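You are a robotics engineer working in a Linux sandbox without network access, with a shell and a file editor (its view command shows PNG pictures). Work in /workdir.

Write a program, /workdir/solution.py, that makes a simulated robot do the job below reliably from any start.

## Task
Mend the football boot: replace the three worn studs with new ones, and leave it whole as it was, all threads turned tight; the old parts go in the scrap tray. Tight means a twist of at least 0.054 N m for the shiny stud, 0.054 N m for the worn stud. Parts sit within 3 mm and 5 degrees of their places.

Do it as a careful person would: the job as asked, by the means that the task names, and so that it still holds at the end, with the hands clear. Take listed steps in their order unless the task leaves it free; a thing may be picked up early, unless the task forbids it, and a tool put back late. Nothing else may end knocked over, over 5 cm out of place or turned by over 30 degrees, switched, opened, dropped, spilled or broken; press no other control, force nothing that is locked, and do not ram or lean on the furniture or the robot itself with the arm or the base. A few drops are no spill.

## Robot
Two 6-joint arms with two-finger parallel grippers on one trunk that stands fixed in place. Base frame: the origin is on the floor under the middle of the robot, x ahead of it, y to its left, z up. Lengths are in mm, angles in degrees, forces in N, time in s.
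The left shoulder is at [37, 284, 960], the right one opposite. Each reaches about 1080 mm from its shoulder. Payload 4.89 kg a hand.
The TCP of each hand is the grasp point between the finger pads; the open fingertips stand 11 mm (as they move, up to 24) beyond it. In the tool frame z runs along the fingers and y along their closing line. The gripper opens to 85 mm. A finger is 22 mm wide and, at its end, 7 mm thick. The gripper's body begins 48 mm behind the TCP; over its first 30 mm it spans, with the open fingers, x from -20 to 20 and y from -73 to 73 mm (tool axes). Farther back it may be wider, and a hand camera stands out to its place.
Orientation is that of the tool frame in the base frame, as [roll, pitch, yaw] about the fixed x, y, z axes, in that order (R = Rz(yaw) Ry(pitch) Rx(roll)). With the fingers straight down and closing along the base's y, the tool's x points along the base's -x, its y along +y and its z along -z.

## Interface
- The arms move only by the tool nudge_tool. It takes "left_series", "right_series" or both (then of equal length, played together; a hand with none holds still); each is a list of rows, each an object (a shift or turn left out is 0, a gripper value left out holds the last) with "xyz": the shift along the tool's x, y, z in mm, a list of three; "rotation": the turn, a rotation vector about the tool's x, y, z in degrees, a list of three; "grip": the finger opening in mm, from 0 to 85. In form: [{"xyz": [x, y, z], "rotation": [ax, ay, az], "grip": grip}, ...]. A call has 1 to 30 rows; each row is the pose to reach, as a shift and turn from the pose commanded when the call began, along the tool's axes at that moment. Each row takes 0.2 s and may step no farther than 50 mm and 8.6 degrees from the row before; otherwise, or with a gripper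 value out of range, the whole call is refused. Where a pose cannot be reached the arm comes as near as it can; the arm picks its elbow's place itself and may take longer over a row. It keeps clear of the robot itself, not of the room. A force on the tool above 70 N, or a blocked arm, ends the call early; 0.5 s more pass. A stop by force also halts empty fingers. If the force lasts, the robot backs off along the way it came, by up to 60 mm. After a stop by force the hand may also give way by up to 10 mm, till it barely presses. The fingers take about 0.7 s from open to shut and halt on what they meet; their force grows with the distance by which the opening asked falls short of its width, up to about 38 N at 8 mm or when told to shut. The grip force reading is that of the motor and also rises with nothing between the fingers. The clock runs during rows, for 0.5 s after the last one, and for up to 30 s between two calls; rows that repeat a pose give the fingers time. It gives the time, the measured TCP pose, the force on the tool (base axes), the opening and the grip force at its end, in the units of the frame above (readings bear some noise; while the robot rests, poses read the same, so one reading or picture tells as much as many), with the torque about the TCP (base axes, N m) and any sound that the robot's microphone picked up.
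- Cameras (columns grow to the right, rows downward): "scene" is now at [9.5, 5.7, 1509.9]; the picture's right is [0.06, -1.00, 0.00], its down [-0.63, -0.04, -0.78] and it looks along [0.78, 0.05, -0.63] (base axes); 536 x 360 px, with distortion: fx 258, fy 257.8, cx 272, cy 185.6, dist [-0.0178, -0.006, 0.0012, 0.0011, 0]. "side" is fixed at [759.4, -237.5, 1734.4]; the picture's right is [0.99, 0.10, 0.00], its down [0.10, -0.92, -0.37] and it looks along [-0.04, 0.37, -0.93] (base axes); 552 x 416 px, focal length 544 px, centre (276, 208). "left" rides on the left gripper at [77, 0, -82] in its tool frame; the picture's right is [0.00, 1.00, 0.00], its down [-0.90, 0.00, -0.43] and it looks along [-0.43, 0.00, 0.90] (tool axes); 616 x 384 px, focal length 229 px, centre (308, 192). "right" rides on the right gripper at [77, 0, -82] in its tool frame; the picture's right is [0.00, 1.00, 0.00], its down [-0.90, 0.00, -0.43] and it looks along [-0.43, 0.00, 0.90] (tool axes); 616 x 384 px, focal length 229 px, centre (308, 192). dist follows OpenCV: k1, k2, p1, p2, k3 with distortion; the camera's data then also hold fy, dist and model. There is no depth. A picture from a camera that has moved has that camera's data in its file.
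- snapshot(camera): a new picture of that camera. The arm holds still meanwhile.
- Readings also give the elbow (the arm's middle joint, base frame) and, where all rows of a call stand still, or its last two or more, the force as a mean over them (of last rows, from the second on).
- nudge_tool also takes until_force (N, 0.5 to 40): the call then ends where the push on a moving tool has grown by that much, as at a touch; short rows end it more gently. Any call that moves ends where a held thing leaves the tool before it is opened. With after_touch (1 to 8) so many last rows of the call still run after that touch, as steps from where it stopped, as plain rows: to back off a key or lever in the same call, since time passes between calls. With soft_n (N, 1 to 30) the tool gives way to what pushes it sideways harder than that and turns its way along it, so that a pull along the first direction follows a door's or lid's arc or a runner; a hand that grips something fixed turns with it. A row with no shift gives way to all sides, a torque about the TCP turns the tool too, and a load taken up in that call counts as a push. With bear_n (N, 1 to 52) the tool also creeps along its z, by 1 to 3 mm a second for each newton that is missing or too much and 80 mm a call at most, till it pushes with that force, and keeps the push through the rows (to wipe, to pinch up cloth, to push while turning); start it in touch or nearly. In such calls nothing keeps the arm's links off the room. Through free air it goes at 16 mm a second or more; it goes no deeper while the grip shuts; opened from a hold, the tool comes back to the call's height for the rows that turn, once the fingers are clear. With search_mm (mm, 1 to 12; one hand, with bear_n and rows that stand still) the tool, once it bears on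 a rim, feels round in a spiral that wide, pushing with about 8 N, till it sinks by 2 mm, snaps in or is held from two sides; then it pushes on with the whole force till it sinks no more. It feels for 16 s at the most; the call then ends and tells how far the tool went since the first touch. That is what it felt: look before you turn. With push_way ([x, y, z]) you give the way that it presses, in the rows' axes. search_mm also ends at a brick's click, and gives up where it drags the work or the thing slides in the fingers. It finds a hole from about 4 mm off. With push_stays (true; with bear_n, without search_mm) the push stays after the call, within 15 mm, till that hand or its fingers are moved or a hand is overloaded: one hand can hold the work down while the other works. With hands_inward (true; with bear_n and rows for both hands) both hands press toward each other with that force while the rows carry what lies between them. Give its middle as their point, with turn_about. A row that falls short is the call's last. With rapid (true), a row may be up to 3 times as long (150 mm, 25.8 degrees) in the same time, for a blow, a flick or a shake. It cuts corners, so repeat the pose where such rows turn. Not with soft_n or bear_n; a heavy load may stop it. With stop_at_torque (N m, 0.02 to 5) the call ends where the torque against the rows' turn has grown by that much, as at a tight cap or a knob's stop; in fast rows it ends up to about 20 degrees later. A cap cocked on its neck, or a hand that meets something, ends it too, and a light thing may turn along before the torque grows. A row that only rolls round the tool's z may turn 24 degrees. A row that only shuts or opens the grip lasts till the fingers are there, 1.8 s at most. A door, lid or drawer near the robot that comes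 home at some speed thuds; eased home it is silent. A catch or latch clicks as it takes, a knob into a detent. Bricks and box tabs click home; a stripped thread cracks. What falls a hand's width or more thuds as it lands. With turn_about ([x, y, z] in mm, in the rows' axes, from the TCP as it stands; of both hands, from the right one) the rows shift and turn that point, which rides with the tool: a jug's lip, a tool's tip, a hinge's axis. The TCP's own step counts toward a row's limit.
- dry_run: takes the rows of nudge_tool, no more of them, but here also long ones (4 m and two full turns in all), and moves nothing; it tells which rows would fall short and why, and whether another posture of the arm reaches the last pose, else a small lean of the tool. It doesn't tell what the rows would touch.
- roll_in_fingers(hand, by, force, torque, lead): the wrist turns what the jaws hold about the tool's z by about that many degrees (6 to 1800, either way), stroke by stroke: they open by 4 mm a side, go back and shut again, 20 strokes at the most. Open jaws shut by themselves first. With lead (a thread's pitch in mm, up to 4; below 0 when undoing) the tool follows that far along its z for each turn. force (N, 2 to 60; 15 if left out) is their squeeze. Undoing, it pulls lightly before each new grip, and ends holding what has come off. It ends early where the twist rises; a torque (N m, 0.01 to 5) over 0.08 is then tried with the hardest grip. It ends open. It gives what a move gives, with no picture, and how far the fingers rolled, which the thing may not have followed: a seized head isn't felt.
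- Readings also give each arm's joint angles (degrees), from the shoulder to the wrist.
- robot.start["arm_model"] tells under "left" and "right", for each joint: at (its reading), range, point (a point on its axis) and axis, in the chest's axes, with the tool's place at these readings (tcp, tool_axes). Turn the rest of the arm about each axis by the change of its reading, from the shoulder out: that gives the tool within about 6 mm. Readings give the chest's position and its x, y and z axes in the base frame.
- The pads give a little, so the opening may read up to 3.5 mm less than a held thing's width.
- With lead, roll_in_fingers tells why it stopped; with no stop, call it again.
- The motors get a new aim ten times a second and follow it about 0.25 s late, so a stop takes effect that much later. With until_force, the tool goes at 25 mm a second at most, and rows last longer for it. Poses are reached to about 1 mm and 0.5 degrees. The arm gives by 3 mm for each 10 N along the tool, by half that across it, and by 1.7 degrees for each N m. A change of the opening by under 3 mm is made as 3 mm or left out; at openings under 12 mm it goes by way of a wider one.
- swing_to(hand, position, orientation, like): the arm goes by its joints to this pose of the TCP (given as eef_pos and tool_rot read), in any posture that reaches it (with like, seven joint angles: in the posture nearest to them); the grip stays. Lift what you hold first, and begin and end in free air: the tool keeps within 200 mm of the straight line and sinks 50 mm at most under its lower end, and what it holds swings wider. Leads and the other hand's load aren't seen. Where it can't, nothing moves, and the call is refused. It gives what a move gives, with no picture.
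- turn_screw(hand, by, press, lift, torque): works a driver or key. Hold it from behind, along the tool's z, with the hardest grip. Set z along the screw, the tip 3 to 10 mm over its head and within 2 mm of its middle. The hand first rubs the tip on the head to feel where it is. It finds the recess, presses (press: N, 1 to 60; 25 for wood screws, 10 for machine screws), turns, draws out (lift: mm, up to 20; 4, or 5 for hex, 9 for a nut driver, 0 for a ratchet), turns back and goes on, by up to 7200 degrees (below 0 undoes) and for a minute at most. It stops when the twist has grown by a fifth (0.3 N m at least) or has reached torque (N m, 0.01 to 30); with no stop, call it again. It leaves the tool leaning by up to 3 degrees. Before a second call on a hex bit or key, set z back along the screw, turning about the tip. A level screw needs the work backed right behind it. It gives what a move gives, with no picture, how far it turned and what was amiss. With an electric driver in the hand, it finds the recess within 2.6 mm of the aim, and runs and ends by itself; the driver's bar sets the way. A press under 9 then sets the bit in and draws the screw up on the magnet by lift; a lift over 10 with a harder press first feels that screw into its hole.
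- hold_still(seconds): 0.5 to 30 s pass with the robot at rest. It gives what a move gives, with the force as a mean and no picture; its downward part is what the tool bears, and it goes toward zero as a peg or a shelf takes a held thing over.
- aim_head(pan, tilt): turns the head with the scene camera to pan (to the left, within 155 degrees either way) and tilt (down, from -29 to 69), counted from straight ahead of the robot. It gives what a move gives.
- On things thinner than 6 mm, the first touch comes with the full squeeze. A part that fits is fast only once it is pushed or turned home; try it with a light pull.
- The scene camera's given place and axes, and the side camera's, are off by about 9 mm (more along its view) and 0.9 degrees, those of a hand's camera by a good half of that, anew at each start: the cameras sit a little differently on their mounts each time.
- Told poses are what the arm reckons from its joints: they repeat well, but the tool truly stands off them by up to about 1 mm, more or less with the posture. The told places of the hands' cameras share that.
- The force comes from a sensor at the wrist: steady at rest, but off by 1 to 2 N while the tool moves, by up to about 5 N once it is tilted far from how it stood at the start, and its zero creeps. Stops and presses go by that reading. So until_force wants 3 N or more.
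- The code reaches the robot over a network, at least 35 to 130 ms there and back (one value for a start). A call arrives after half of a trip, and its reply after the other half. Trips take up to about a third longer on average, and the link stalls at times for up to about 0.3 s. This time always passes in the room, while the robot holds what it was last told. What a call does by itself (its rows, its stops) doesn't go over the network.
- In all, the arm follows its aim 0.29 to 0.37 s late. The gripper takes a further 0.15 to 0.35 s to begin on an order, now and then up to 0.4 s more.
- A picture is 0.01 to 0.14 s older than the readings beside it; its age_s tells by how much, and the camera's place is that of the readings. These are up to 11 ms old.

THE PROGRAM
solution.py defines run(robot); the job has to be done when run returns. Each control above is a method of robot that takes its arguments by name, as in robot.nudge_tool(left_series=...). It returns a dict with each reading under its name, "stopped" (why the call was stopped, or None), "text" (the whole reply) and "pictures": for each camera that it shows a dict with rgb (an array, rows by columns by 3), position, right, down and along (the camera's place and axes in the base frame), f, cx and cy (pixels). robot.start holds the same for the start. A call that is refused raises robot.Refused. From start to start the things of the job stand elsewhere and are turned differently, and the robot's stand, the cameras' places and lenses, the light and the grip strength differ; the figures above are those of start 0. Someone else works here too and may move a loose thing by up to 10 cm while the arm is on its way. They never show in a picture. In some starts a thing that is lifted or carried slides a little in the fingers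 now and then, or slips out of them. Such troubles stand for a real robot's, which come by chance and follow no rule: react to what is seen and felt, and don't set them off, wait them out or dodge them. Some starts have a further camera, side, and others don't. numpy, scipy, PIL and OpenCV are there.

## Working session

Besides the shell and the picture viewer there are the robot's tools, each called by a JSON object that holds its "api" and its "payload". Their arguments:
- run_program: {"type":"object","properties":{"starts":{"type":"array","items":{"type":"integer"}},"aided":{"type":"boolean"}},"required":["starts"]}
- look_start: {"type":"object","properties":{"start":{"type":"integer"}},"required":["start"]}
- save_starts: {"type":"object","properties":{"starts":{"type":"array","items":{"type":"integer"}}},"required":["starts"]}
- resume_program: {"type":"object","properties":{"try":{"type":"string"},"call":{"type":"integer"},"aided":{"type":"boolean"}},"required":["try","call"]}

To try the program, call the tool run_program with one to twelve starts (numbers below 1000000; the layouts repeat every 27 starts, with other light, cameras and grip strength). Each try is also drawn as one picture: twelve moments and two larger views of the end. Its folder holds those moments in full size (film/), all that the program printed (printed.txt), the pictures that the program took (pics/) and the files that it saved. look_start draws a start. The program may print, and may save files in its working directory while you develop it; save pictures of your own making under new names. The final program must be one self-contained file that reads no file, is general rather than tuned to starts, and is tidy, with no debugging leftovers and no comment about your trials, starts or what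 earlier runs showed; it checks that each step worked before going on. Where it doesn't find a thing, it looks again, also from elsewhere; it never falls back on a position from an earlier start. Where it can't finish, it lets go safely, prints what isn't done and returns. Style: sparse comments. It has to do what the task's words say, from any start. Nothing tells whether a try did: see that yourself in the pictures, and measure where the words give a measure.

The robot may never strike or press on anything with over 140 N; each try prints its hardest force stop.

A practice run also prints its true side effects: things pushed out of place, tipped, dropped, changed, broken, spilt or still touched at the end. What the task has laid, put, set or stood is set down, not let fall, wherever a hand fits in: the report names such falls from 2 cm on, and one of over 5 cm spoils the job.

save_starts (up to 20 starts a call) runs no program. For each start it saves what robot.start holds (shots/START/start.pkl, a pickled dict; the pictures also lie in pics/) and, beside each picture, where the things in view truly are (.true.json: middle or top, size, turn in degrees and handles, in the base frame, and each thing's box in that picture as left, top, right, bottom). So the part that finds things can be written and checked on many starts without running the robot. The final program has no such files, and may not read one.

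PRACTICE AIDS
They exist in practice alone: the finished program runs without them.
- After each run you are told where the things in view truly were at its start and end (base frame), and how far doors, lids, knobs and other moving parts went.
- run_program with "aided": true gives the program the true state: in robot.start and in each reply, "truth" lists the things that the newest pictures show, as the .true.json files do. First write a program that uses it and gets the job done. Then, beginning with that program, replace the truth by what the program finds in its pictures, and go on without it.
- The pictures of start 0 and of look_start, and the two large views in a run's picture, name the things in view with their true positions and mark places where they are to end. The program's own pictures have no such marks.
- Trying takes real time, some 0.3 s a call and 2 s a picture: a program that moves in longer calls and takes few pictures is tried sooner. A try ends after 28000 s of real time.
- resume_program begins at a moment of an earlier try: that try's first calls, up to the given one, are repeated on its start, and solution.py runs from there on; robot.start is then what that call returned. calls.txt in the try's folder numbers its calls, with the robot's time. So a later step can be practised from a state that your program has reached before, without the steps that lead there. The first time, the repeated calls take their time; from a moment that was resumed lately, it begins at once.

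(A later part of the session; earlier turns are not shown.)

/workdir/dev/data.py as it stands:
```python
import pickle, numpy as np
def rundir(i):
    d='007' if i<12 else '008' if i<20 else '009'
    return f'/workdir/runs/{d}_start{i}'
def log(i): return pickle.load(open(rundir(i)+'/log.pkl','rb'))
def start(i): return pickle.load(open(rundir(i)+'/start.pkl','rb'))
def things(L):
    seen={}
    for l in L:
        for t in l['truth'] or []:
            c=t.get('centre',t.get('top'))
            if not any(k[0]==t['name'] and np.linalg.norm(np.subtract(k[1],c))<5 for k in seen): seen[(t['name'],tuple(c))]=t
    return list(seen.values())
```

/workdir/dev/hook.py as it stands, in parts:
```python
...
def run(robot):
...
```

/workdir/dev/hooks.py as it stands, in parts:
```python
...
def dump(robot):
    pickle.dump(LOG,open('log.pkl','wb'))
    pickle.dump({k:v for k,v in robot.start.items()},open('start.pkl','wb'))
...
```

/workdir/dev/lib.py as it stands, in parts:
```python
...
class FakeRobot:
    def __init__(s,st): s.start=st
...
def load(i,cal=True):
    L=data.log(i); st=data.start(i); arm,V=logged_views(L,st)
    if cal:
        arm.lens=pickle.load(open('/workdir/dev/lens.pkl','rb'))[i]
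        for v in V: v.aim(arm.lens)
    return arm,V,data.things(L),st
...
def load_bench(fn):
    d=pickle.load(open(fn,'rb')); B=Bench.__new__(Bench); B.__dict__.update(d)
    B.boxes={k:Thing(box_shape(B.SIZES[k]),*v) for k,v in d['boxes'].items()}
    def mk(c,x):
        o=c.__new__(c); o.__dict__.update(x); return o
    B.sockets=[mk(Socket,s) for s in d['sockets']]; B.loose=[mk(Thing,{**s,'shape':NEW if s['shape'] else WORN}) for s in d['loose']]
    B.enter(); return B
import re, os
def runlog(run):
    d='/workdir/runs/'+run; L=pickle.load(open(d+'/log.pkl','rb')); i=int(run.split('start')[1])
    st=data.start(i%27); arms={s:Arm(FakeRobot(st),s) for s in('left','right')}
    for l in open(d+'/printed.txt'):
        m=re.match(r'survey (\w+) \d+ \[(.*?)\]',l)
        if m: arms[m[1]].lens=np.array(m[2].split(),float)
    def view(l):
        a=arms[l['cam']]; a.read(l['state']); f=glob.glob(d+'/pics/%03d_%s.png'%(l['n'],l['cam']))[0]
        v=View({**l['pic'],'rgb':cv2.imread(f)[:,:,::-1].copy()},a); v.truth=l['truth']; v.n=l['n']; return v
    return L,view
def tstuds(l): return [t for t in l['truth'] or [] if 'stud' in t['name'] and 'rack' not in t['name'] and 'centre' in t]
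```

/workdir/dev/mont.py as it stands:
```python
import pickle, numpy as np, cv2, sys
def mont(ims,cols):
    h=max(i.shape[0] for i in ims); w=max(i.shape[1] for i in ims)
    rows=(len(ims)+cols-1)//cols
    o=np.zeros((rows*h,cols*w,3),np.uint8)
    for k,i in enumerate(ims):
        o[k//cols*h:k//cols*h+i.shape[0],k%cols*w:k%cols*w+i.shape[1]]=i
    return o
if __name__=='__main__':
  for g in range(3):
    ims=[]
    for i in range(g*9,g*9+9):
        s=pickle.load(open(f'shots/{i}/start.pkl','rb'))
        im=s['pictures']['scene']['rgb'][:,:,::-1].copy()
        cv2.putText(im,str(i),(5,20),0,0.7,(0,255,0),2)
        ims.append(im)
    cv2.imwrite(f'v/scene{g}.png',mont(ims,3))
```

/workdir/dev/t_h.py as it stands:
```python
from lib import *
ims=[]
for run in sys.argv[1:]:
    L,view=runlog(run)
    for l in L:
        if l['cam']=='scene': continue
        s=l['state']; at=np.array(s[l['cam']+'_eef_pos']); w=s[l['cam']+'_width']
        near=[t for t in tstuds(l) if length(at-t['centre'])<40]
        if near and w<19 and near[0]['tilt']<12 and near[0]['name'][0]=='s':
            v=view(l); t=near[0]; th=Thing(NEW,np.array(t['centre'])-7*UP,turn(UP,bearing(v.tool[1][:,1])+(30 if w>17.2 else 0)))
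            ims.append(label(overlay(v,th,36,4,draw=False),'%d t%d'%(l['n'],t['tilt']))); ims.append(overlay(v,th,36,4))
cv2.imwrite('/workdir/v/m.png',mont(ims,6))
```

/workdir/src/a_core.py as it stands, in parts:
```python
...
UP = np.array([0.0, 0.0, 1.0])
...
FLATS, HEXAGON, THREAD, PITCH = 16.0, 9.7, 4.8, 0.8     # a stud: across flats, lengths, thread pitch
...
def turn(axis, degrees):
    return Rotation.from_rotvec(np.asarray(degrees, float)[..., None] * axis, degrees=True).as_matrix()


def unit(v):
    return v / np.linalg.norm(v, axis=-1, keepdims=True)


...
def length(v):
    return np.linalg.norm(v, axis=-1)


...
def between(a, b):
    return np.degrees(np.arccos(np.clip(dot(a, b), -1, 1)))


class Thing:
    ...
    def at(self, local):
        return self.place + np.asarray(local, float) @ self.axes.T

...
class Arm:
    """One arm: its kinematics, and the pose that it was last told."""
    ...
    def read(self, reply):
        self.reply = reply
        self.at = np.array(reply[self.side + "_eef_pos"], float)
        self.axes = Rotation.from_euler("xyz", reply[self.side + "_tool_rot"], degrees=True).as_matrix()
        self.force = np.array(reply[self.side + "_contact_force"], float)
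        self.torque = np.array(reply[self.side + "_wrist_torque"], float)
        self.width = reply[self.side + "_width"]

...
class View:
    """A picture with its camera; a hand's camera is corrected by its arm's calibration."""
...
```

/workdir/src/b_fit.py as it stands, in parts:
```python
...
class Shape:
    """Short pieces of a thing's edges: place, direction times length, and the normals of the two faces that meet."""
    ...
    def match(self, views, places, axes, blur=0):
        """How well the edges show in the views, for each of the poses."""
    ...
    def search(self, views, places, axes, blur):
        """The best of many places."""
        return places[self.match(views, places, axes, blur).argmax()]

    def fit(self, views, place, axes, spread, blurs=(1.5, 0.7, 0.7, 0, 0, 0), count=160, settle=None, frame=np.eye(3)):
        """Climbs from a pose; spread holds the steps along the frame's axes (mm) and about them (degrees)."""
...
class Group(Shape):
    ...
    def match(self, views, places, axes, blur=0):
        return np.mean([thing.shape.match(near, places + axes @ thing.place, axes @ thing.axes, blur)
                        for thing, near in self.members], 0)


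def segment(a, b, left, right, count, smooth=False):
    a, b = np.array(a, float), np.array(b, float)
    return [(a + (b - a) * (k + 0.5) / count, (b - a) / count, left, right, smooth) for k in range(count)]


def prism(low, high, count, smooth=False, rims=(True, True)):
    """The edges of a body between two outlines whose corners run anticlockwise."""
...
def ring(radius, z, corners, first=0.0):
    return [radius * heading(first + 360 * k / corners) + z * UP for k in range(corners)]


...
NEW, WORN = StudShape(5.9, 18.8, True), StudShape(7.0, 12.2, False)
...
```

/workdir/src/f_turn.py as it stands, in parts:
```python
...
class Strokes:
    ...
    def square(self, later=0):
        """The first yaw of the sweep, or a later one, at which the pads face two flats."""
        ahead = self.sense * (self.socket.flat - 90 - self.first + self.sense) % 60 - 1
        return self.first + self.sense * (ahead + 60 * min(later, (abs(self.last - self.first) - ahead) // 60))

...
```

View /workdir/runs/014_start2/film.png

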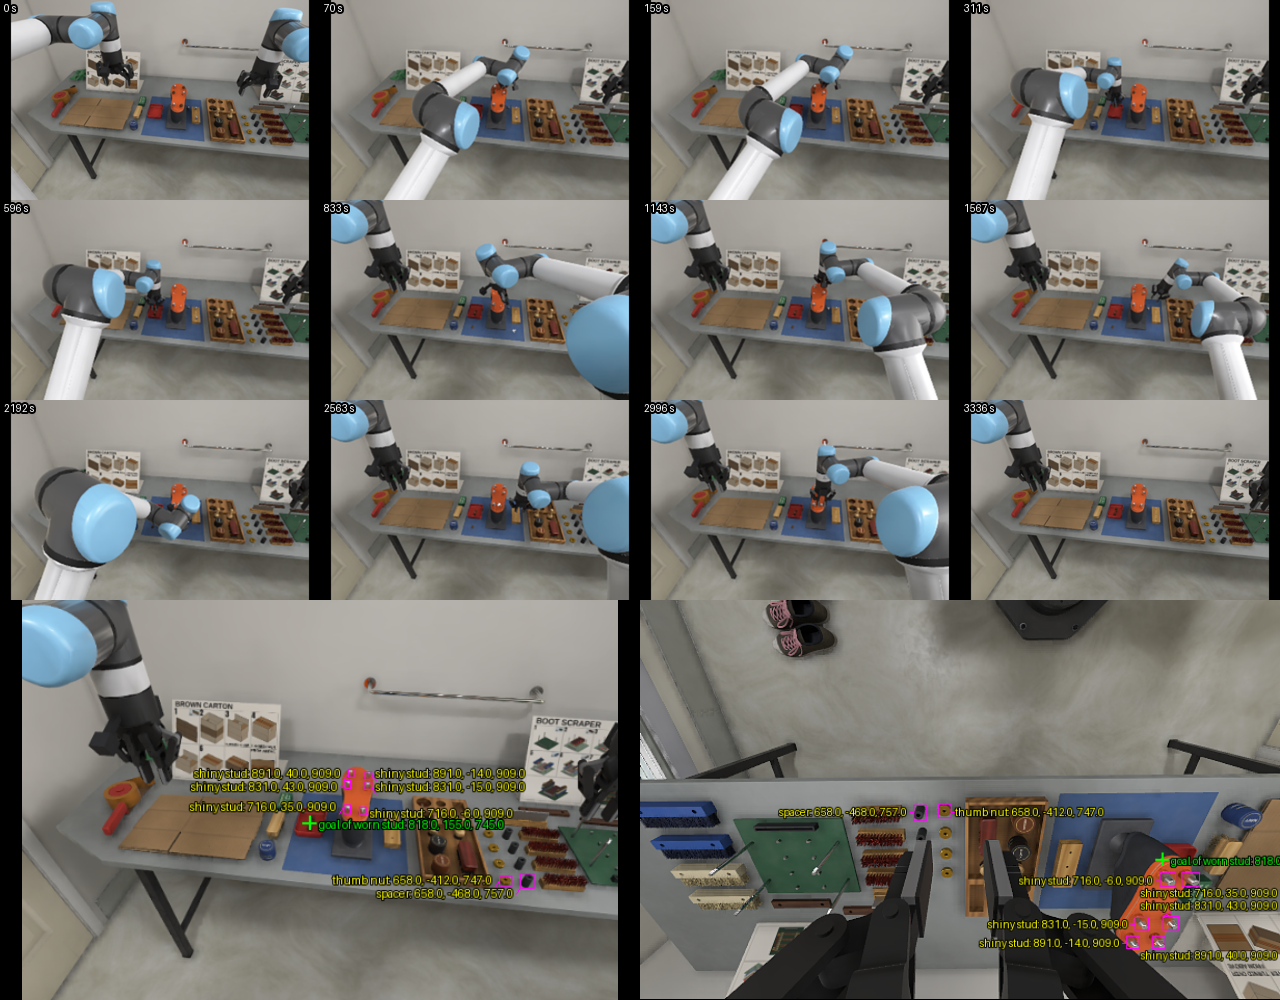

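```bash
cd /workdir && cut -c1-200 runs/014_start0/printed.txt | head -190; head -40 runs/014_start2/calls.txt | cut -c1-200; ls runs/014_start2/pics | head -30
```

```text
== [0] t=0.0 glance
== [1] t=0.0 <lambda>
survey left 14 [ -0.3  -6.2 -10.   -0.6   0.4  -0. ] boss 901.4 mat 741.5 {'plate': array([795.,  15.]), 'rack': array([ 817., -106.]), 'tray': array([818., 153.])} [('w', 830.3, 43.4), ('w', 715.6, -
== [32] t=50.8 take_out
   track 4 1.00 [ 0.2 -0.1] -0.1
strokes left [890.2 -13.7 901.4] sweep 124 lean 26 t 55.9
   grip 2160 w16.0 e-0.3 F[ 1.8 -3.5 -1.3]
   grip 2160 w16.0 e-0.0 F[ 0.6 -1.  -1.5]
   pull 5.3
   pull 5.2
   pull 3.0
   pull 0.8
out at -67
set down True 0.0 [820.4 154.  780.2]
== [146] t=336.0 take_out
   track 4 0.90 [-0.6 -0.5] -0.1
strokes left [830.1  42.9 901.4] sweep 340 lean 0 t 343.8
   grip 2160 w16.0 e0.4 F[ 0.9  1.  -0.4]
   grip 2160 w16.0 e0.2 F[ 0.2  0.  -0.2]
   pull 3.4
   pull 0.1
out at -242
set down True -0.7 [845.6 154.5 776.8]
== [210] t=481.0 take_out
   track 3 0.93 [ 0.5 -0.4] 0.2
strokes left [715.7  -6.4 901.4] sweep 336 lean 0 t 486.8
   grip 2160 w16.0 e-0.1 F[ 0.4  0.  -0.1]
   grip 2160 w16.0 e-0.2 F[-3.1  0.6 -0.2]
   pull 5.9
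   pull 0.0
out at -236
set down True -0.4 [790.4 154.  776.6]
== [274] t=623.0 supply
   track 3 1.00 [0.5 1. ] 0.2
survey right 14 [-5.4  1.4 -2.7 -0.7 -0.2  0.3] boss 901.4 mat 741.5 {'plate': array([796.,  15.]), 'rack': array([ 818., -105.]), 'tray': array([818., 154.])} [('e', 831.4, 43.8), ('e', 715.9, -5.7),
   loose new table [817.3 -56.9 750.1] t107 1.04; new table [ 859.  -143.1  749.3] t90 0.99; new table [ 824.9 -146.6  749.4] t90 0.95; new table [ 718.8 -156.   750.1] t83 0.44;
   loose new table [ 770.3 -164.3  750.7] t90 0.48;
   loose new table [ 824.5 -147.   750. ] t90 1.15;
   loose new table [ 858.8 -143.2  749. ] t90 1.01; new table [ 824.7 -146.6  748.7] t90 0.84;
      true err [-0.4 -0.6 -0.3] tilt 90
pick [ 824.7 -146.6  748.7] merit 6.4 lean 1 open 29 short -0.8 True [-0.9  0.5  0.6]
   held 0.99 w24.0 [ 7.7  7.2 18.4] [-0.23 -0.97 -0.05] moved [-0.4 -0.1  0.2] 2
      true centre err (tool) [-0.6  0.7  0.3] tilt 91 mine 88
set down True -1.0 [697.9 118.6 767. ]
== [350] t=805.9 supply
   loose new table [699.5 123.8 749.8] t90 0.89;
      true err [-0.6 -0.4  0.8] tilt 90
pick [699.5 123.8 749.8] merit 6.0 lean 52 open 29 short -1.0 False [1.  0.6 0.5]
   track 2 0.90 [-0.7 -0.8] -0.2
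   held 1.52 w18.4 [ 0.9 -0.2 26.6] [ 0.54  0.04 -0.84] moved [ 1.9  0.2 -0.2] 6
      true centre err (tool) [ 1.5  0.8 -1. ] tilt 52 mine 49
   held 1.30 w18.4 [-1.3  0.  26.4] [ 0.66 -0.01 -0.75] moved [-2.2  0.2 -0.2] 9
      true centre err (tool) [-0.   0.6 -0.6] tilt 5 mine 9
insert (0, 0) True [0.2 0.4 1.4] sweep 60 lean 41 [ 0.8  0.7 -0.9]
   pull 5.2
== [384] t=876.0 drive_home
   track 2 0.90 [0.1 0.1] -0.1
   stud in: 1.14 [0.1 0.6 0.1] flat -11
strokes left [890.3 -13.7 901.4] sweep 124 lean 26 t 880.6
   grip 60 w16.0 e-0.0 F[ 0.1  1.5 -0.3]
   grip 60 w16.0 e-0.1 F[ 0.6  1.5 -0.2]
   pull 6.2
   twist 377 -0.032 w16.0 [0.3 2.  0. ]
   twist 1816 -0.085 w16.0 [0.6 1.7 0.2]
   twist 2154 -0.128 w16.0 [ 1.3 -0.5  0.2]
   twist 2154 0.089 w16.0 [ 1.  -0.4 -0.6]
   twist 2155 0.150 w16.4 [ 0.9  0.  -1.5]
tight at 2155
== [492] t=1131.4 supply
   loose new table [ 858.8 -143.1  749. ] t90 0.97;
      true err [-0.3 -0.1 -0. ] tilt 90
pick [ 858.8 -143.1  749. ] merit 13.4 lean 1 open 33 short -0.5 False [-1.2  0.3  2.6]
   held 1.25 w24.4 [ 2.3  7.1 17.9] [-0.03 -0.99  0.11] moved [-1.8  0.9  1.1] 7
      true centre err (tool) [-2.2  0.4  2.5] tilt 91 mine 97
set down True -3.0 [700.7 121.8 766. ]
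== [515] t=1195.9 supply
   loose new table [700.1 125.5 749.2] t90 0.98;
      true err [-0.   0.3  0.2] tilt 90
pick [700.1 125.5 749.2] merit 5.6 lean 52 open 29 short -1.0 False [1.1 0.  1. ]
   track 4 0.86 [-0.6 -0.6] -0.1
   held 0.98 w16.4 [-2.2  0.2 28.7] [ 0.7  -0.03 -0.71] moved [-1.1  0.4  0.7] 7
      true centre err (tool) [-0.8 -0.5  0.1] tilt 55 mine 56
   held 1.22 w16.4 [-3.5  0.1 30.3] [ 0.68 -0.03 -0.73] moved [-1.3 -0.   1.7] 1
      true centre err (tool) [-1.1  0.2  0.9] tilt 4 mine 1
insert (0, 0) True [ 0.2  0.5 -0.2] sweep 80 lean 43 [ 1.2  0.6 -1.3]
   pull 8.7
== [552] t=1274.1 drive_home
   track 4 0.89 [0.5 0.8] 0.1
   stud in: 1.07 [-0.2 -0.3 -0.5] flat 2
strokes left [830.8  43.3 901.4] sweep 340 lean 0 t 1278.6
   grip 80 w16.0 e-0.2 F[0.7 0.  0.2]
   grip 80 w16.0 e0.2 F[0.6 0.6 0.1]
   pull 3.7
   twist 2155 -0.075 w16.0 [ 0.3  0.5 -0.1]
   twist 2156 -0.065 w16.0 [0.9 0.3 0. ]
   twist 2158 -0.070 w16.0 [ 0.5  0.5 -0.3]
   twist 2159 -0.065 w16.0 [0.4 0.2 0.2]
   twist 2160 -0.050 w16.0 [ 0.9  0.2 -0.3]
   twist 2162 -0.010 w16.0 [0.6 0.2 0. ]
   twist 2162 0.035 w16.0 [ 0.9  0.4 -0.2]
   twist 2165 0.205 w16.4 [1.  0.3 0.1]
tight at 2165
== [643] t=1445.1 supply
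   loose new table [816.4 -57.  749.8] t106 1.02;
      true err [-0.2  0.8  0.1] tilt 106
pick [816.4 -57.  749.8] merit 7.5 lean 16 open 33 short -0.6 False [0.2 0.8 3.2]
   held 1.13 w16.0 [-11.3  -0.3  20.4] [1.   0.06 0.03] moved [-0.3  3.6 -0.1] 22
      true centre err (tool) [-4.  -0.5  5.3] tilt 113 mine 108
set down False -4.8 [697.  124.4 766.7]
== [665] t=1504.2 supply
   loose new table [696.1 120.  749.4] t90 0.99;
      true err [-0.  -0.2  0.4] tilt 90
pick [696.1 120.  749.4] merit 5.8 lean 52 open 29 short -1.1 False [ 1.2 -0.2  0.8]
Trouble: too little of the boot is in view
set down True -0.1 [677.3 129.9 767.7]
== [692] t=1565.3 <lambda>
   track 5 0.89 [-0.5 -0.6] 0.2
survey left 12 [ -0.3  -6.2 -10.   -0.6   0.4  -0. ] boss 901.4 mat 741.5 {'plate': array([795.,  14.]), 'rack': array([ 817., -106.]), 'tray': array([818., 155.])} [('s', 829.9, 42.3), ('e', 714.8, -
== [717] t=1606.1 supply
   loose new table [686.8 124.  749.2] t90 1.02;
      true err [-0.5 -0.4  0.2] tilt 90
pick [686.8 124.  749.2] merit 7.7 lean 60 open 29 short -1.0 False [0.5 0.6 1.1]
   track 2 0.96 [-0.   0.7] 0.2
   held 0.89 w18.4 [-1.7 -0.1 28.1] [-0.49  0.01 -0.87] moved [-0.6 -0.3  1.8] 1
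      true centre err (tool) [-1.3  0.8  2.1] tilt 49 mine 48
   held 0.88 w18.4 [ 0.9 -0.  28.7] [-0.77  0.01 -0.64] moved [2.6 0.  0.6] 21
      true centre err (tool) [-0.   0.7  3.8] tilt 1 mine 21
insert (0, 0) True [ 0.2  0.2 -1.4] sweep 80 lean 50 [ 0.  -2.3 -1.6]
   pull 2.8
   [752] heard: thud
== [753] t=1673.6 drive_home
   track 3 0.84 [ 0.2 -0.6] -0.4
   stud in: 0.23 [-1.5  3.3 -0.8] flat 1
Trouble: a new stud did not stay in its socket
== [758] t=1680.6 <lambda>
   track 5 0.87 [-0.  1.] 0.0
survey left 12 [ -0.3  -6.2 -10.   -0.6   0.4  -0. ] boss 901.4 mat 741.5 {'plate': array([795.,  15.]), 'rack': array([ 817., -106.]), 'tray': array([818., 154.])} [('s', 830.2, 43.0), ('e', 715.0, -
== [783] t=1714.6 supply
   loose
   loose new table [ 916.6 -165.1  750.1] t90 0.54; new table [ 900.7 -165.4  750. ] t90 0.53;
   loose
   loose new plate [692.2  63.4 765.1] t110 0.49; new plate [749.   -9.4 768.1] t66 0.48;
   loose
   loose
   loose new table [ 683.9 -140.2  752.5] t0 0.60;
   loose new table [ 683.1 -140.1  750.6] t180 0.97;
      true err [-1.9  0.9 -1.5] tilt 166
pick [ 683.1 -140.1  750.6] merit 13.3 lean 1 open 29 short -0.7 False [-0.8  0.3  2.2]
   held 0.90 w20.0 [-3.5 -1.9  6.5] [-0.17  0.37  0.91] moved [-1.2 -1.7 -1.4] 23
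      true centre err (tool) [-0.3 -0.3  0.2] tilt 161 mine 157
set down True -0.1 [ 671.2 -104.7  766.6]
== [862] t=1903.8 supply
   loose new table [ 672.1 -105.5  749.6] t108 0.87;
      true err [-0.1 -0.8 -0.2] tilt 105
pick [ 672.1 -105.5  749.6] merit 13.4 lean 3 open 33 short -0.9 False [-1.2 -0.2  2.5]
   held 1.12 w24.0 [ 3.5 -7.3 16. ] [-0.01  0.98  0.21] moved [-0.6  0.3  0.9] 5
      true centre err (tool) [-0.3 -0.7  0.9] tilt 103 mine 105
set down True -0.8 [679.2 -88.4 766.7]
== [881] t=1946.1 supply
   loose new table [678.5 -92.4 749.7] t90 1.05;
      true err [0.4 0.4 0.7] tilt 90
pick [678.5 -92.4 749.7] merit 7.9 lean 60 open 29 short -0.6 True [-0.7 -0.1  0.7]
Trouble: too little of the boot is in view
set down True -0.1 [679.5 131.6 769.8]
== [905] t=1995.9 <lambda>
   track 5 1.02 [0.4 0. ] 0.3
survey right 12 [-5.4  1.4 -2.7 -0.7 -0.2  0.3] boss 901.4 mat 741.5 {'plate': array([795.,  15.]), 'rack': array([ 817., -105.]), 'tray': array([818., 154.])} [('s', 830.5, 43.1), ('e', 715.5, -5.8),
== [930] t=2037.8 supply
   loose new table [684.9 124.  748.8] t90 0.92;
      true err [-0.3 -0.3 -0.2] tilt 90
pick [684.9 124.  748.8] merit 5.4 lean 52 open 29 short -1.2 False [0.6 0.4 1.1]
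Trouble: too little of the boot is in view
set down True 1.2 [678.4 130.4 769.5]
== [957] t=2092.9 <lambda>
   track 5 0.86 [-0.6 -0.8] -0.1
survey left 12 [ -0.3  -6.2 -10.   -0.6   0.4  -0. ] boss 901.4 mat 741.5 {'plate': array([795.,  14.]), 'rack': array([ 817., -106.]), 'tray': array([818., 154.])} [('s', 829.9, 42.3), ('e', 714.9, -
== [982] t=2132.1 supply
   loose
   loose new table [ 911.8 -165.5  750. ] t90 0.54;
   loose
   loose new plate [691.9  63.4 764.8] t111 0.52; new plate [741.7  -8.6 767.1] t61 0.48; new plate [691.9  38.7 765.3] t103 0.47;
   loose
   loose new table [690.2 129.5 749.2] t88 1.15;
   loose new table [ 912.5 -165.7  750.1] t90 0.53;
   loose
   loose new table [689.8 129.7 749.9] t88 1.04;
   loose new table [ 915.3 -165.5  750.4] t90 0.54;
   loose
   loose new table [ 792.8 -152.1  753.4] t57 0.60;
   loose
1 0.1 s snapshot
2 1.9 s nudge_tool
3 2.9 s nudge_tool
4 5.6 s nudge_tool
5 5.7 s snapshot
6 7.9 s nudge_tool
7 8.0 s snapshot
8 10.2 s nudge_tool
9 10.2 s snapshot
10 13.2 s nudge_tool
11 13.3 s snapshot
12 15.5 s nudge_tool
13 15.6 s snapshot
14 19.0 s nudge_tool
15 19.1 s snapshot
16 21.5 s nudge_tool
17 21.6 s snapshot
18 25.5 s nudge_tool
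19 25.6 s snapshot
20 27.6 s nudge_tool
21 27.7 s snapshot
22 29.9 s nudge_tool
23 29.9 s snapshot
24 32.1 s nudge_tool
25 32.2 s snapshot
26 34.4 s nudge_tool
27 34.5 s snapshot
28 37.5 s nudge_tool
29 37.5 s snapshot
30 39.5 s nudge_tool
31 39.6 s snapshot
32 48.4 s nudge_tool
33 51.1 s nudge_tool
34 51.2 s snapshot
35 53.4 s nudge_tool
36 53.5 s snapshot
37 54.8 s nudge_tool
38 58.4 s nudge_tool
39 59.3 s nudge_tool
40 60.3 s nudge_tool
000_left.json
000_left.png
000_right.json
000_right.png
000_scene.json
000_scene.png
000_side.json
000_side.png
001_scene.json
001_scene.png
006_left.json
006_left.png
008_left.json
008_left.png
010_left.json
010_left.png
013_left.json
013_left.png
015_left.json
015_left.png
018_left.json
018_left.png
020_left.json
020_left.png
023_left.json
023_left.png
025_left.json
025_left.png
027_left.json
027_left.png
```

```bash
cd /workdir/dev && python - <<'E'
s=open('lib.py').read()
old=s[s.index("def runlog(run):"):s.index("def tstuds(l)")]
new='''def runlog(run):
    d='/workdir/runs/'+run; L=pickle.load(open(d+'/log.pkl','rb')); i=int(run.split('start')[1])
    st=data.start(i%27); arms={s:Arm(FakeRobot(st),s) for s in('left','right')}
    for l in open(d+'/printed.txt'):
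        m=re.match(r'survey (\\w+) \\d+ \\[(.*?)\\]',l)
        if m: arms[m[1]].lens=np.array(m[2].split(),float)
    files=sorted((f for f in glob.glob(d+'/pics/*.png') if not os.path.basename(f).startswith('000')),key=lambda f:int(os.path.basename(f).split('_')[0]))
    if len(files)!=len(L): print('pics',len(files),'log',len(L))
    for l,f in zip(L,files): l['file']=f
    def view(l):
        a=arms[l['cam']]; a.read(l['state']); f=l['file']; assert l['cam'] in f
        v=View({**l['pic'],'rgb':cv2.imread(f)[:,:,::-1].copy()},a); v.truth=l['truth']; v.n=l['n']; return v
    return [l for l in L if 'file' in l],view
'''
open('lib.py','w').write(s.replace(old,new))
E
python t_h.py 014_start0 014_start2; python - <<'E'
from lib import *
for i in range(27):
    B=load_bench('benches/%d.pkl'%i); print(i,'%.1f %.1f'%(B.boss-902,B.mat-741),'%.1f'%(B.boxes['plate'].place[2]-741),end=' | ')
E
```

```text
0 0.6 1.2 3.7 | 1 -0.2 1.3 1.5 | 2 -0.2 0.6 0.8 | 3 0.5 1.4 1.5 | 4 -0.8 0.5 1.1 | 5 -0.0 0.5 1.4 | 6 -0.6 0.4 0.2 | 7 -0.1 1.0 0.8 | 8 -0.7 1.3 0.0 | 9 -1.0 0.5 -1.3 | 10 -0.5 1.0 0.2 | 11 -0.3 0.9 -1.5 | 12 -0.8 1.0 0.6 | 13 -1.2 1.0 0.5 | 14 0.1 1.7 1.0 | 15 0.1 1.6 2.0 | 16 -1.0 0.6 0.2 | 17 0.0 0.8 1.8 | 18 -0.4 0.2 -0.6 | 19 -0.3 1.5 0.5 | 20 -1.1 0.4 -0.4 | 21 -0.0 1.5 1.0 | 22 -0.6 0.8 0.2 | 23 -0.3 1.1 0.6 | 24 -0.9 0.3 -1.0 | 25 -0.2 1.5 0.0 | 26 0.3 1.0 0.4 | 
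```

View /workdir/v/m.png

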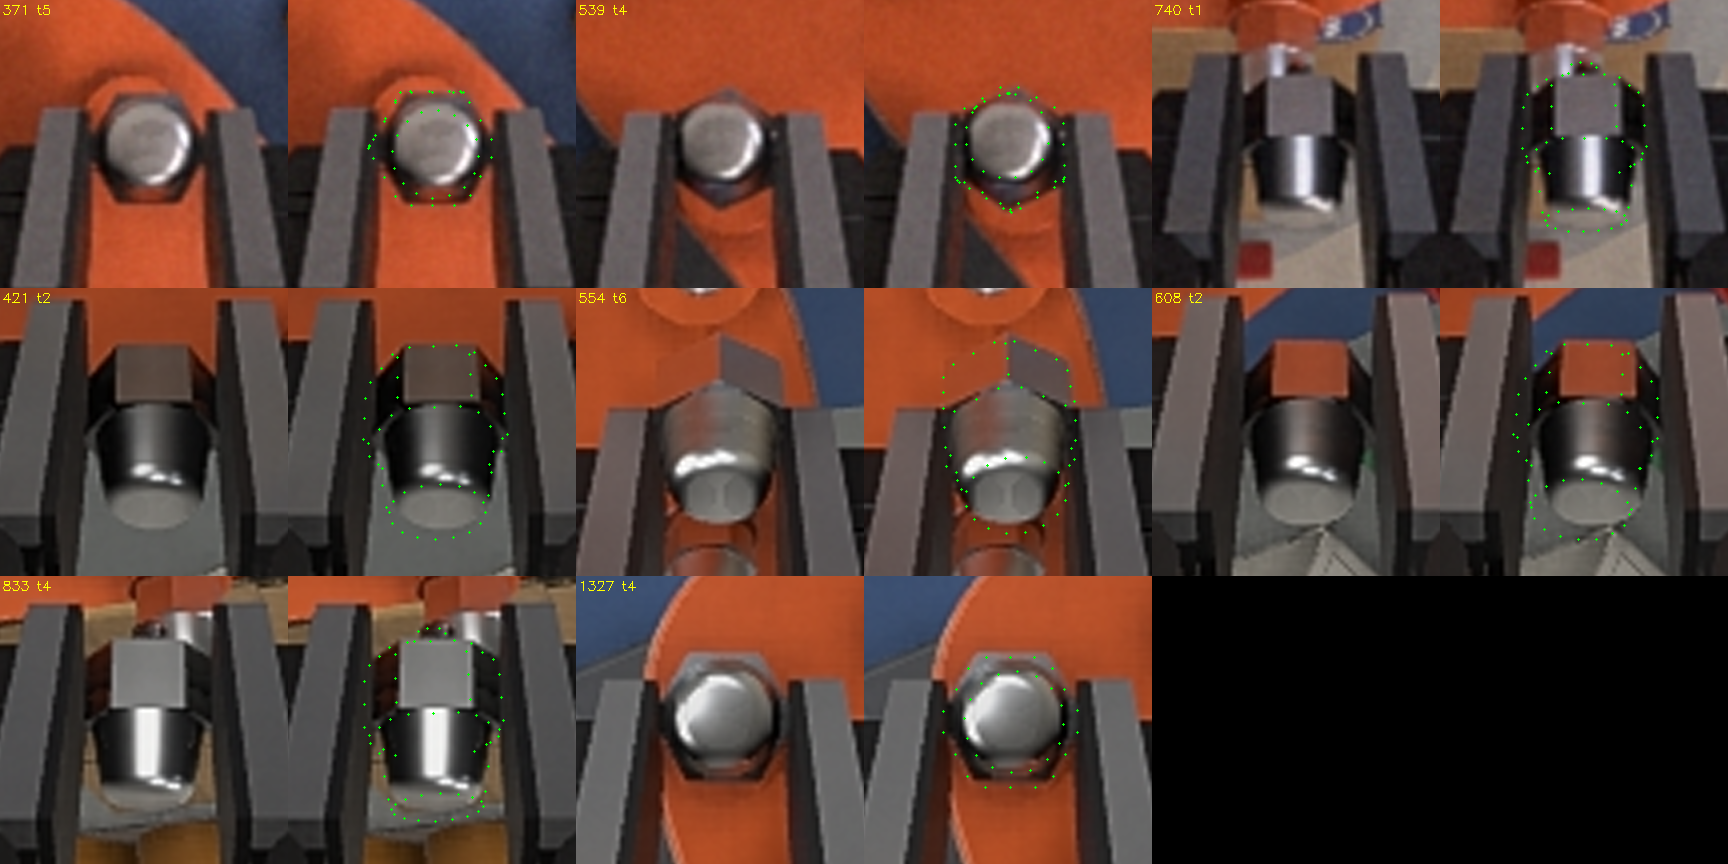

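```bash
cd /workdir/dev && cat > t_h2.py <<'E'
from lib import *
import itertools
def held_set():
    out=[]
    for run in ('014_start0','014_start2'):
        L,view=runlog(run); txt=open('/workdir/runs/%s/printed.txt'%run).read().split('\n')
        H=[(l,txt[k+1]) for k,l in enumerate(txt) if l.startswith('   held')]
        cand=[]
        for k,l in enumerate(L):
            if l['cam']=='scene': continue
            s=l['state']; at=np.array(s[l['cam']+'_eef_pos']); w=s[l['cam']+'_width']
            near=[t for t in tstuds(l) if length(at-t['centre'])<45]
            if near and w<25: cand.append((l,near[0],w))
        for h,e in H:
            nums=[np.array(x.split(),float) for x in re.findall(r'\[(.*?)\]',h)]; w=float(re.search(r'w([\d.]+)',h)[1])
            m=re.search(r'\[(.*?)\] tilt (\d+)',e)
            if not m: continue
            err=np.array(m[1].split(),float); tilt=int(m[2])
            for j,(l,t,ww) in enumerate(cand):
                v=None
                if t['tilt']==tilt and abs(ww-w)<0.1:
                    v=view(l); c=(np.array(t['centre'])-v.tool[0])@v.tool[1]; sh=NEW if t['name'][0]=='s' else WORN
                    if length(nums[0]+unit(nums[1])*(7 if sh is NEW else 3.7)-c-err)<0.5:
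                        out.append(dict(v=v,t=t,c=c,place=nums[0],axis=unit(nums[1]),moved=nums[2],shiny=sh is NEW,w=w)); cand=cand[j+1:]; break
    return out
if __name__=='__main__':
    S=held_set(); print(len(S))
    for s in S: s['v'].arm=copy.copy(s['v'].arm); s['v'].arm.robot=None; s['v'].arm.reply=None
    pickle.dump([{**s,'v':{k:x for k,x in s['v'].__dict__.items() if k!='arm'}} for s in S],open('held.pkl','wb'))
    for s in S: print(s['v'].n,s['shiny'],s['w'],s['c'],s['axis'],s['t']['tilt'])
E
python t_h2.py; python - <<'E'
import sys; sys.path.insert(0,'/workdir/dev')
from lib import *
L,view=runlog('014_start2')
print([t for t in L[100]['truth'] if 'stud' in t['name']][:3])
E
```

```text
26
344 True 24.0 [ 6.66 -0.25 17.77] [-0.23 -0.97 -0.05] 91
368 True 18.4 [ 3.13 -0.68 21.75] [ 0.54  0.04 -0.84] 52
371 True 18.4 [ 3.31 -0.65 21.76] [ 0.66 -0.01 -0.75] 5
509 True 24.4 [ 4.22 -0.24 16.17] [-0.03 -0.99  0.11] 91
535 True 16.4 [ 3.45  0.47 23.6 ] [ 0.7  -0.03 -0.71] 55
539 True 16.4 [ 2.41 -0.26 24.33] [ 0.68 -0.03 -0.73] 4
660 True 16.0 [-0.32  0.63 15.3 ] [1.   0.06 0.03] 113
737 True 18.4 [-3.85 -0.74 19.85] [-0.49  0.01 -0.87] 49
740 True 18.4 [-4.47 -0.69 20.41] [-0.77  0.01 -0.64] 1
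856 True 20.0 [-4.34  0.96 12.69] [-0.17  0.37  0.91] 161
875 True 24.0 [ 3.79  0.32 16.62] [-0.01  0.98  0.21] 103
418 True 18.4 [-6.09 -0.04 17.27] [-0.19  0.04 -0.98] 35
421 True 18.4 [-6.37  0.03 17.48] [-0.15  0.06 -0.99] 2
552 True 16.0 [ 8.71 -0.33 20.08] [-0.06  0.08 -1.  ] 36
554 True 16.0 [ 9.34  0.65 20.03] [-0.04  0.04 -1.  ] 6
605 True 18.4 [-5.77 -0.28 17.34] [-0.13 -0.04 -0.99] 36
608 True 18.4 [-5.9  -0.44 16.39] [-0.14  0.08 -0.99] 2
805 True 22.4 [-3.51  0.35 21.95] [ 0.79 -0.59 -0.2 ] 93
830 True 18.4 [-6.07  0.24 20.46] [-0.46  0.04 -0.89] 46
833 True 18.4 [-6.47  0.51 21.04] [-0.31 -0.   -0.95] 4
1298 True 24.0 [ 9.18 -0.45 20.82] [ 0.35 -0.94  0.03] 90
1324 True 18.4 [ 4.82  0.19 22.07] [ 0.61  0.06 -0.79] 55
1327 True 18.4 [ 4.71 -0.21 22.28] [ 0.66  0.   -0.75] 4
1449 False 18.0 [-3.96  0.74 18.73] [ 0.05 -0.66 -0.75] 41
1501 False 18.0 [ 4.04 -0.58 17.57] [-0.03  0.71 -0.71] 41
1554 False 18.0 [ 0.73  0.85 17.99] [ 0.07 -0.61 -0.79] 41
[{'name': 'shiny stud', 'centre': [891.0, -14.0, 909.0], 'size': [16.0, 18.0, 24.0], 'yaw': 149.0, 'tilt': 0, 'foot_top_z': [897.0, 922.0]}, {'name': 'shiny stud', 'centre': [716.0, 35.0, 909.0], 'size': [16.0, 18.0, 24.0], 'yaw': 0.0, 'tilt': 0, 'foot_top_z': [897.0, 922.0]}, {'name': 'shiny stud', 'centre': [831.0, -15.0, 909.0], 'size': [16.0, 18.0, 24.0], 'yaw': 0.0, 'tilt': 0, 'foot_top_z': [897.0, 922.0]}]
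```

```bash
cd /workdir/dev && cat > t_h3.py <<'E'
from lib import *
def held():
    S=pickle.load(open('held.pkl','rb'))
    for s in S:
        v=View.__new__(View); v.__dict__.update(s['v']); v.arm=True; s['v']=v
    return S
def make(profile,hexh=HEXAGON):
    sh=copy.copy(NEW)
    hexagon=[ring(FLATS/np.sqrt(3),z,6,30) for z in (0,hexh)]
    thread=[ring(2.3,z,8) for z in (-THREAD,0)]
    pieces=prism(*hexagon,(3,3))+prism(*thread,(2,1),True,(True,False))
    rings=[np.array(ring(r,z,16)) for r,z in profile]
    faces=[unit(np.cross(np.roll(a,-1,0)-a,b-a)) for a,b in zip(rings,rings[1:])]+[np.tile(UP,(16,1))]
    for j,(a,b) in enumerate(zip(rings,rings[1:])):
        pieces+=prism(a,b,(3 if j==0 else 1,1),True,(False,False))
        for k in range(16): pieces+=segment(b[k],b[(k+1)%16],faces[j][k],faces[j+1][k],1,SM)
    Shape.__init__(sh,pieces,sh.hidden); return sh
SM=True
if __name__=='__main__':
  S=[s for s in held() if s['shiny']]
  for name,sh in [('old',NEW)]+[(p,make(p)) for p in ([(7.6,9.7),(6.1,17.4),(4.8,18.8)],[(7.6,9.7),(6.0,17.6),(5,18.8)],[(7.5,9.7),(5.9,17.6),(4.6,19.0)],[(7.5,9.7),(5.8,18),(4.6,19.2)],[(7.4,9.7),(5.8,17.4),(4.4,18.8)],[(7.7,9.7),(5.9,17.4),(4.4,19.2)],[(7.7,9.7),(6.2,17),(5.5,18.4),(4.2,19.2)])]:
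    E=[];Sc=[];Ti=[]
    for s in S:
        v=s['v']; tcp,tool=v.tool; z=s['axis']; x=unit(np.cross([0,1,0],z)) if abs(z[1])<0.5 else unit(np.cross(z,[0,0,1])); best=None
        for spin in (0,30):
            ax=tool@np.c_[x,np.cross(z,x),z]@turn(UP,spin)
            f=sh.fit([v],tcp+tool@(s['c']-7*z),ax,[1,0.6,1,3,3,5],(0.7,0.7,0,0,0,0,0,0),count=200,frame=tool)
            if not best or f.score>best.score: best=f
        c=best.at([0,0,7]); sight=unit(c-v.place); E.append((c-tcp-tool@s['c'])@sight); Sc.append(Shape.match(sh,[v],best.place[None],best.axes)[0]); Ti.append(between(best.axes[:,2],UP)-s['t']['tilt'])
    print(name,'score %.3f along %.2f+-%.2f tilt rms %.1f'%(np.mean(Sc),np.mean(E),np.std(E),np.sqrt(np.mean(np.square(Ti)))),flush=True)
E
python t_h3.py
```

```text
old score 0.974 along 1.98+-1.60 tilt rms 5.4
[(7.6, 9.7), (6.1, 17.4), (4.8, 18.8)] score 1.038 along 1.07+-1.58 tilt rms 5.0
[(7.6, 9.7), (6.0, 17.6), (5, 18.8)] score 1.048 along 1.24+-1.57 tilt rms 4.9
[(7.5, 9.7), (5.9, 17.6), (4.6, 19.0)] score 1.047 along 1.07+-1.61 tilt rms 4.9
[(7.5, 9.7), (5.8, 18), (4.6, 19.2)] score 1.049 along 1.14+-1.62 tilt rms 5.1
[(7.4, 9.7), (5.8, 17.4), (4.4, 18.8)] score 1.034 along 0.54+-1.36 tilt rms 5.0
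[(7.7, 9.7), (5.9, 17.4), (4.4, 19.2)] score 1.036 along 1.11+-1.63 tilt rms 5.1
[(7.7, 9.7), (6.2, 17), (5.5, 18.4), (4.2, 19.2)] score 1.037 along 1.42+-1.74 tilt rms 5.0
```

```bash
cd /workdir/dev && cat > t_l.py <<'E'
from lib import *
from t_h3 import make
# groups of successive pictures near a true stud
def groups():
    out=[]
    for run in ('014_start0','014_start2'):
        L,view=runlog(run); k=0; seen=set()
        while k<len(L)-2:
            g=L[k:k+3]
            if all(l['cam']==g[0]['cam']!='scene' and l['state'][l['cam']+'_width']>24.9 for l in g):
                aims=[]
                for t in tstuds(g[1]):
                    c=np.array(t['centre'])
                    if c[2]>880 and t['tilt']<5: continue
                    if all(length(np.array(l['pic']['position'])-c)<235 and between(unit(c-l['pic']['position']),np.array(l['pic']['along']))<22 for l in g): aims.append(t)
                for t in aims:
                    key=(run,*t['centre'])
                    if key not in seen: seen.add(key); out.append(([view(l) for l in g],t))
            k+=1
    return out
if __name__=='__main__':
    G=groups(); print(len(G))
    pickle.dump([([{k:x for k,x in v.__dict__.items() if k!='arm'} for v in V],t) for V,t in G],open('close.pkl','wb'))
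    for V,t in G: print(V[0].n,t['name'][0],t['centre'],t['tilt'],[round(length(v.place-t['centre'])) for v in V])
E
python t_l.py
```

```text
27
324 s [826.0, -146.0, 749.0] 90 [228, 171, 199]
326 s [860.0, -143.0, 749.0] 90 [185, 225, 193]
518 s [701.0, 125.0, 749.0] 90 [163, 164, 162]
646 s [817.0, -57.0, 750.0] 106 [159, 160, 191]
668 s [697.0, 120.0, 749.0] 90 [163, 159, 164]
719 s [688.0, 124.0, 749.0] 90 [167, 167, 164]
842 s [685.0, -141.0, 753.0] 166 [160, 159, 157]
864 s [673.0, -105.0, 750.0] 105 [165, 167, 158]
883 s [679.0, -93.0, 749.0] 90 [160, 159, 157]
933 s [686.0, 124.0, 749.0] 90 [168, 166, 166]
933 w [791.0, 155.0, 754.0] 0 [201, 226, 242]
1016 s [691.0, 129.0, 749.0] 90 [195, 199, 171]
1637 w [846.0, 155.0, 754.0] 0 [239, 231, 229]
1637 w [819.0, 158.0, 753.0] 40 [244, 240, 218]
1694 w [684.0, -94.0, 749.0] 40 [166, 167, 168]
337 s [773.0, -105.0, 768.0] 0 [207, 208, 208]
343 s [863.0, -105.0, 768.0] 0 [208, 209, 208]
400 s [685.0, -92.0, 752.0] 40 [155, 155, 149]
588 s [694.0, -88.0, 752.0] 40 [151, 148, 147]
756 s [881.0, -57.0, 749.0] 90 [151, 150, 181]
979 w [790.0, 156.0, 754.0] 0 [229, 234, 211]
985 w [818.0, 153.0, 753.0] 40 [237, 235, 210]
1284 s [725.0, 11.0, 904.0] 90 [157, 156, 157]
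1307 s [693.0, -83.0, 749.0] 90 [152, 151, 149]
1438 w [684.0, 151.0, 749.0] 40 [159, 159, 157]
1487 w [696.0, 116.0, 749.0] 40 [160, 158, 155]
1540 w [683.0, 153.0, 749.0] 40 [160, 158, 157]
```

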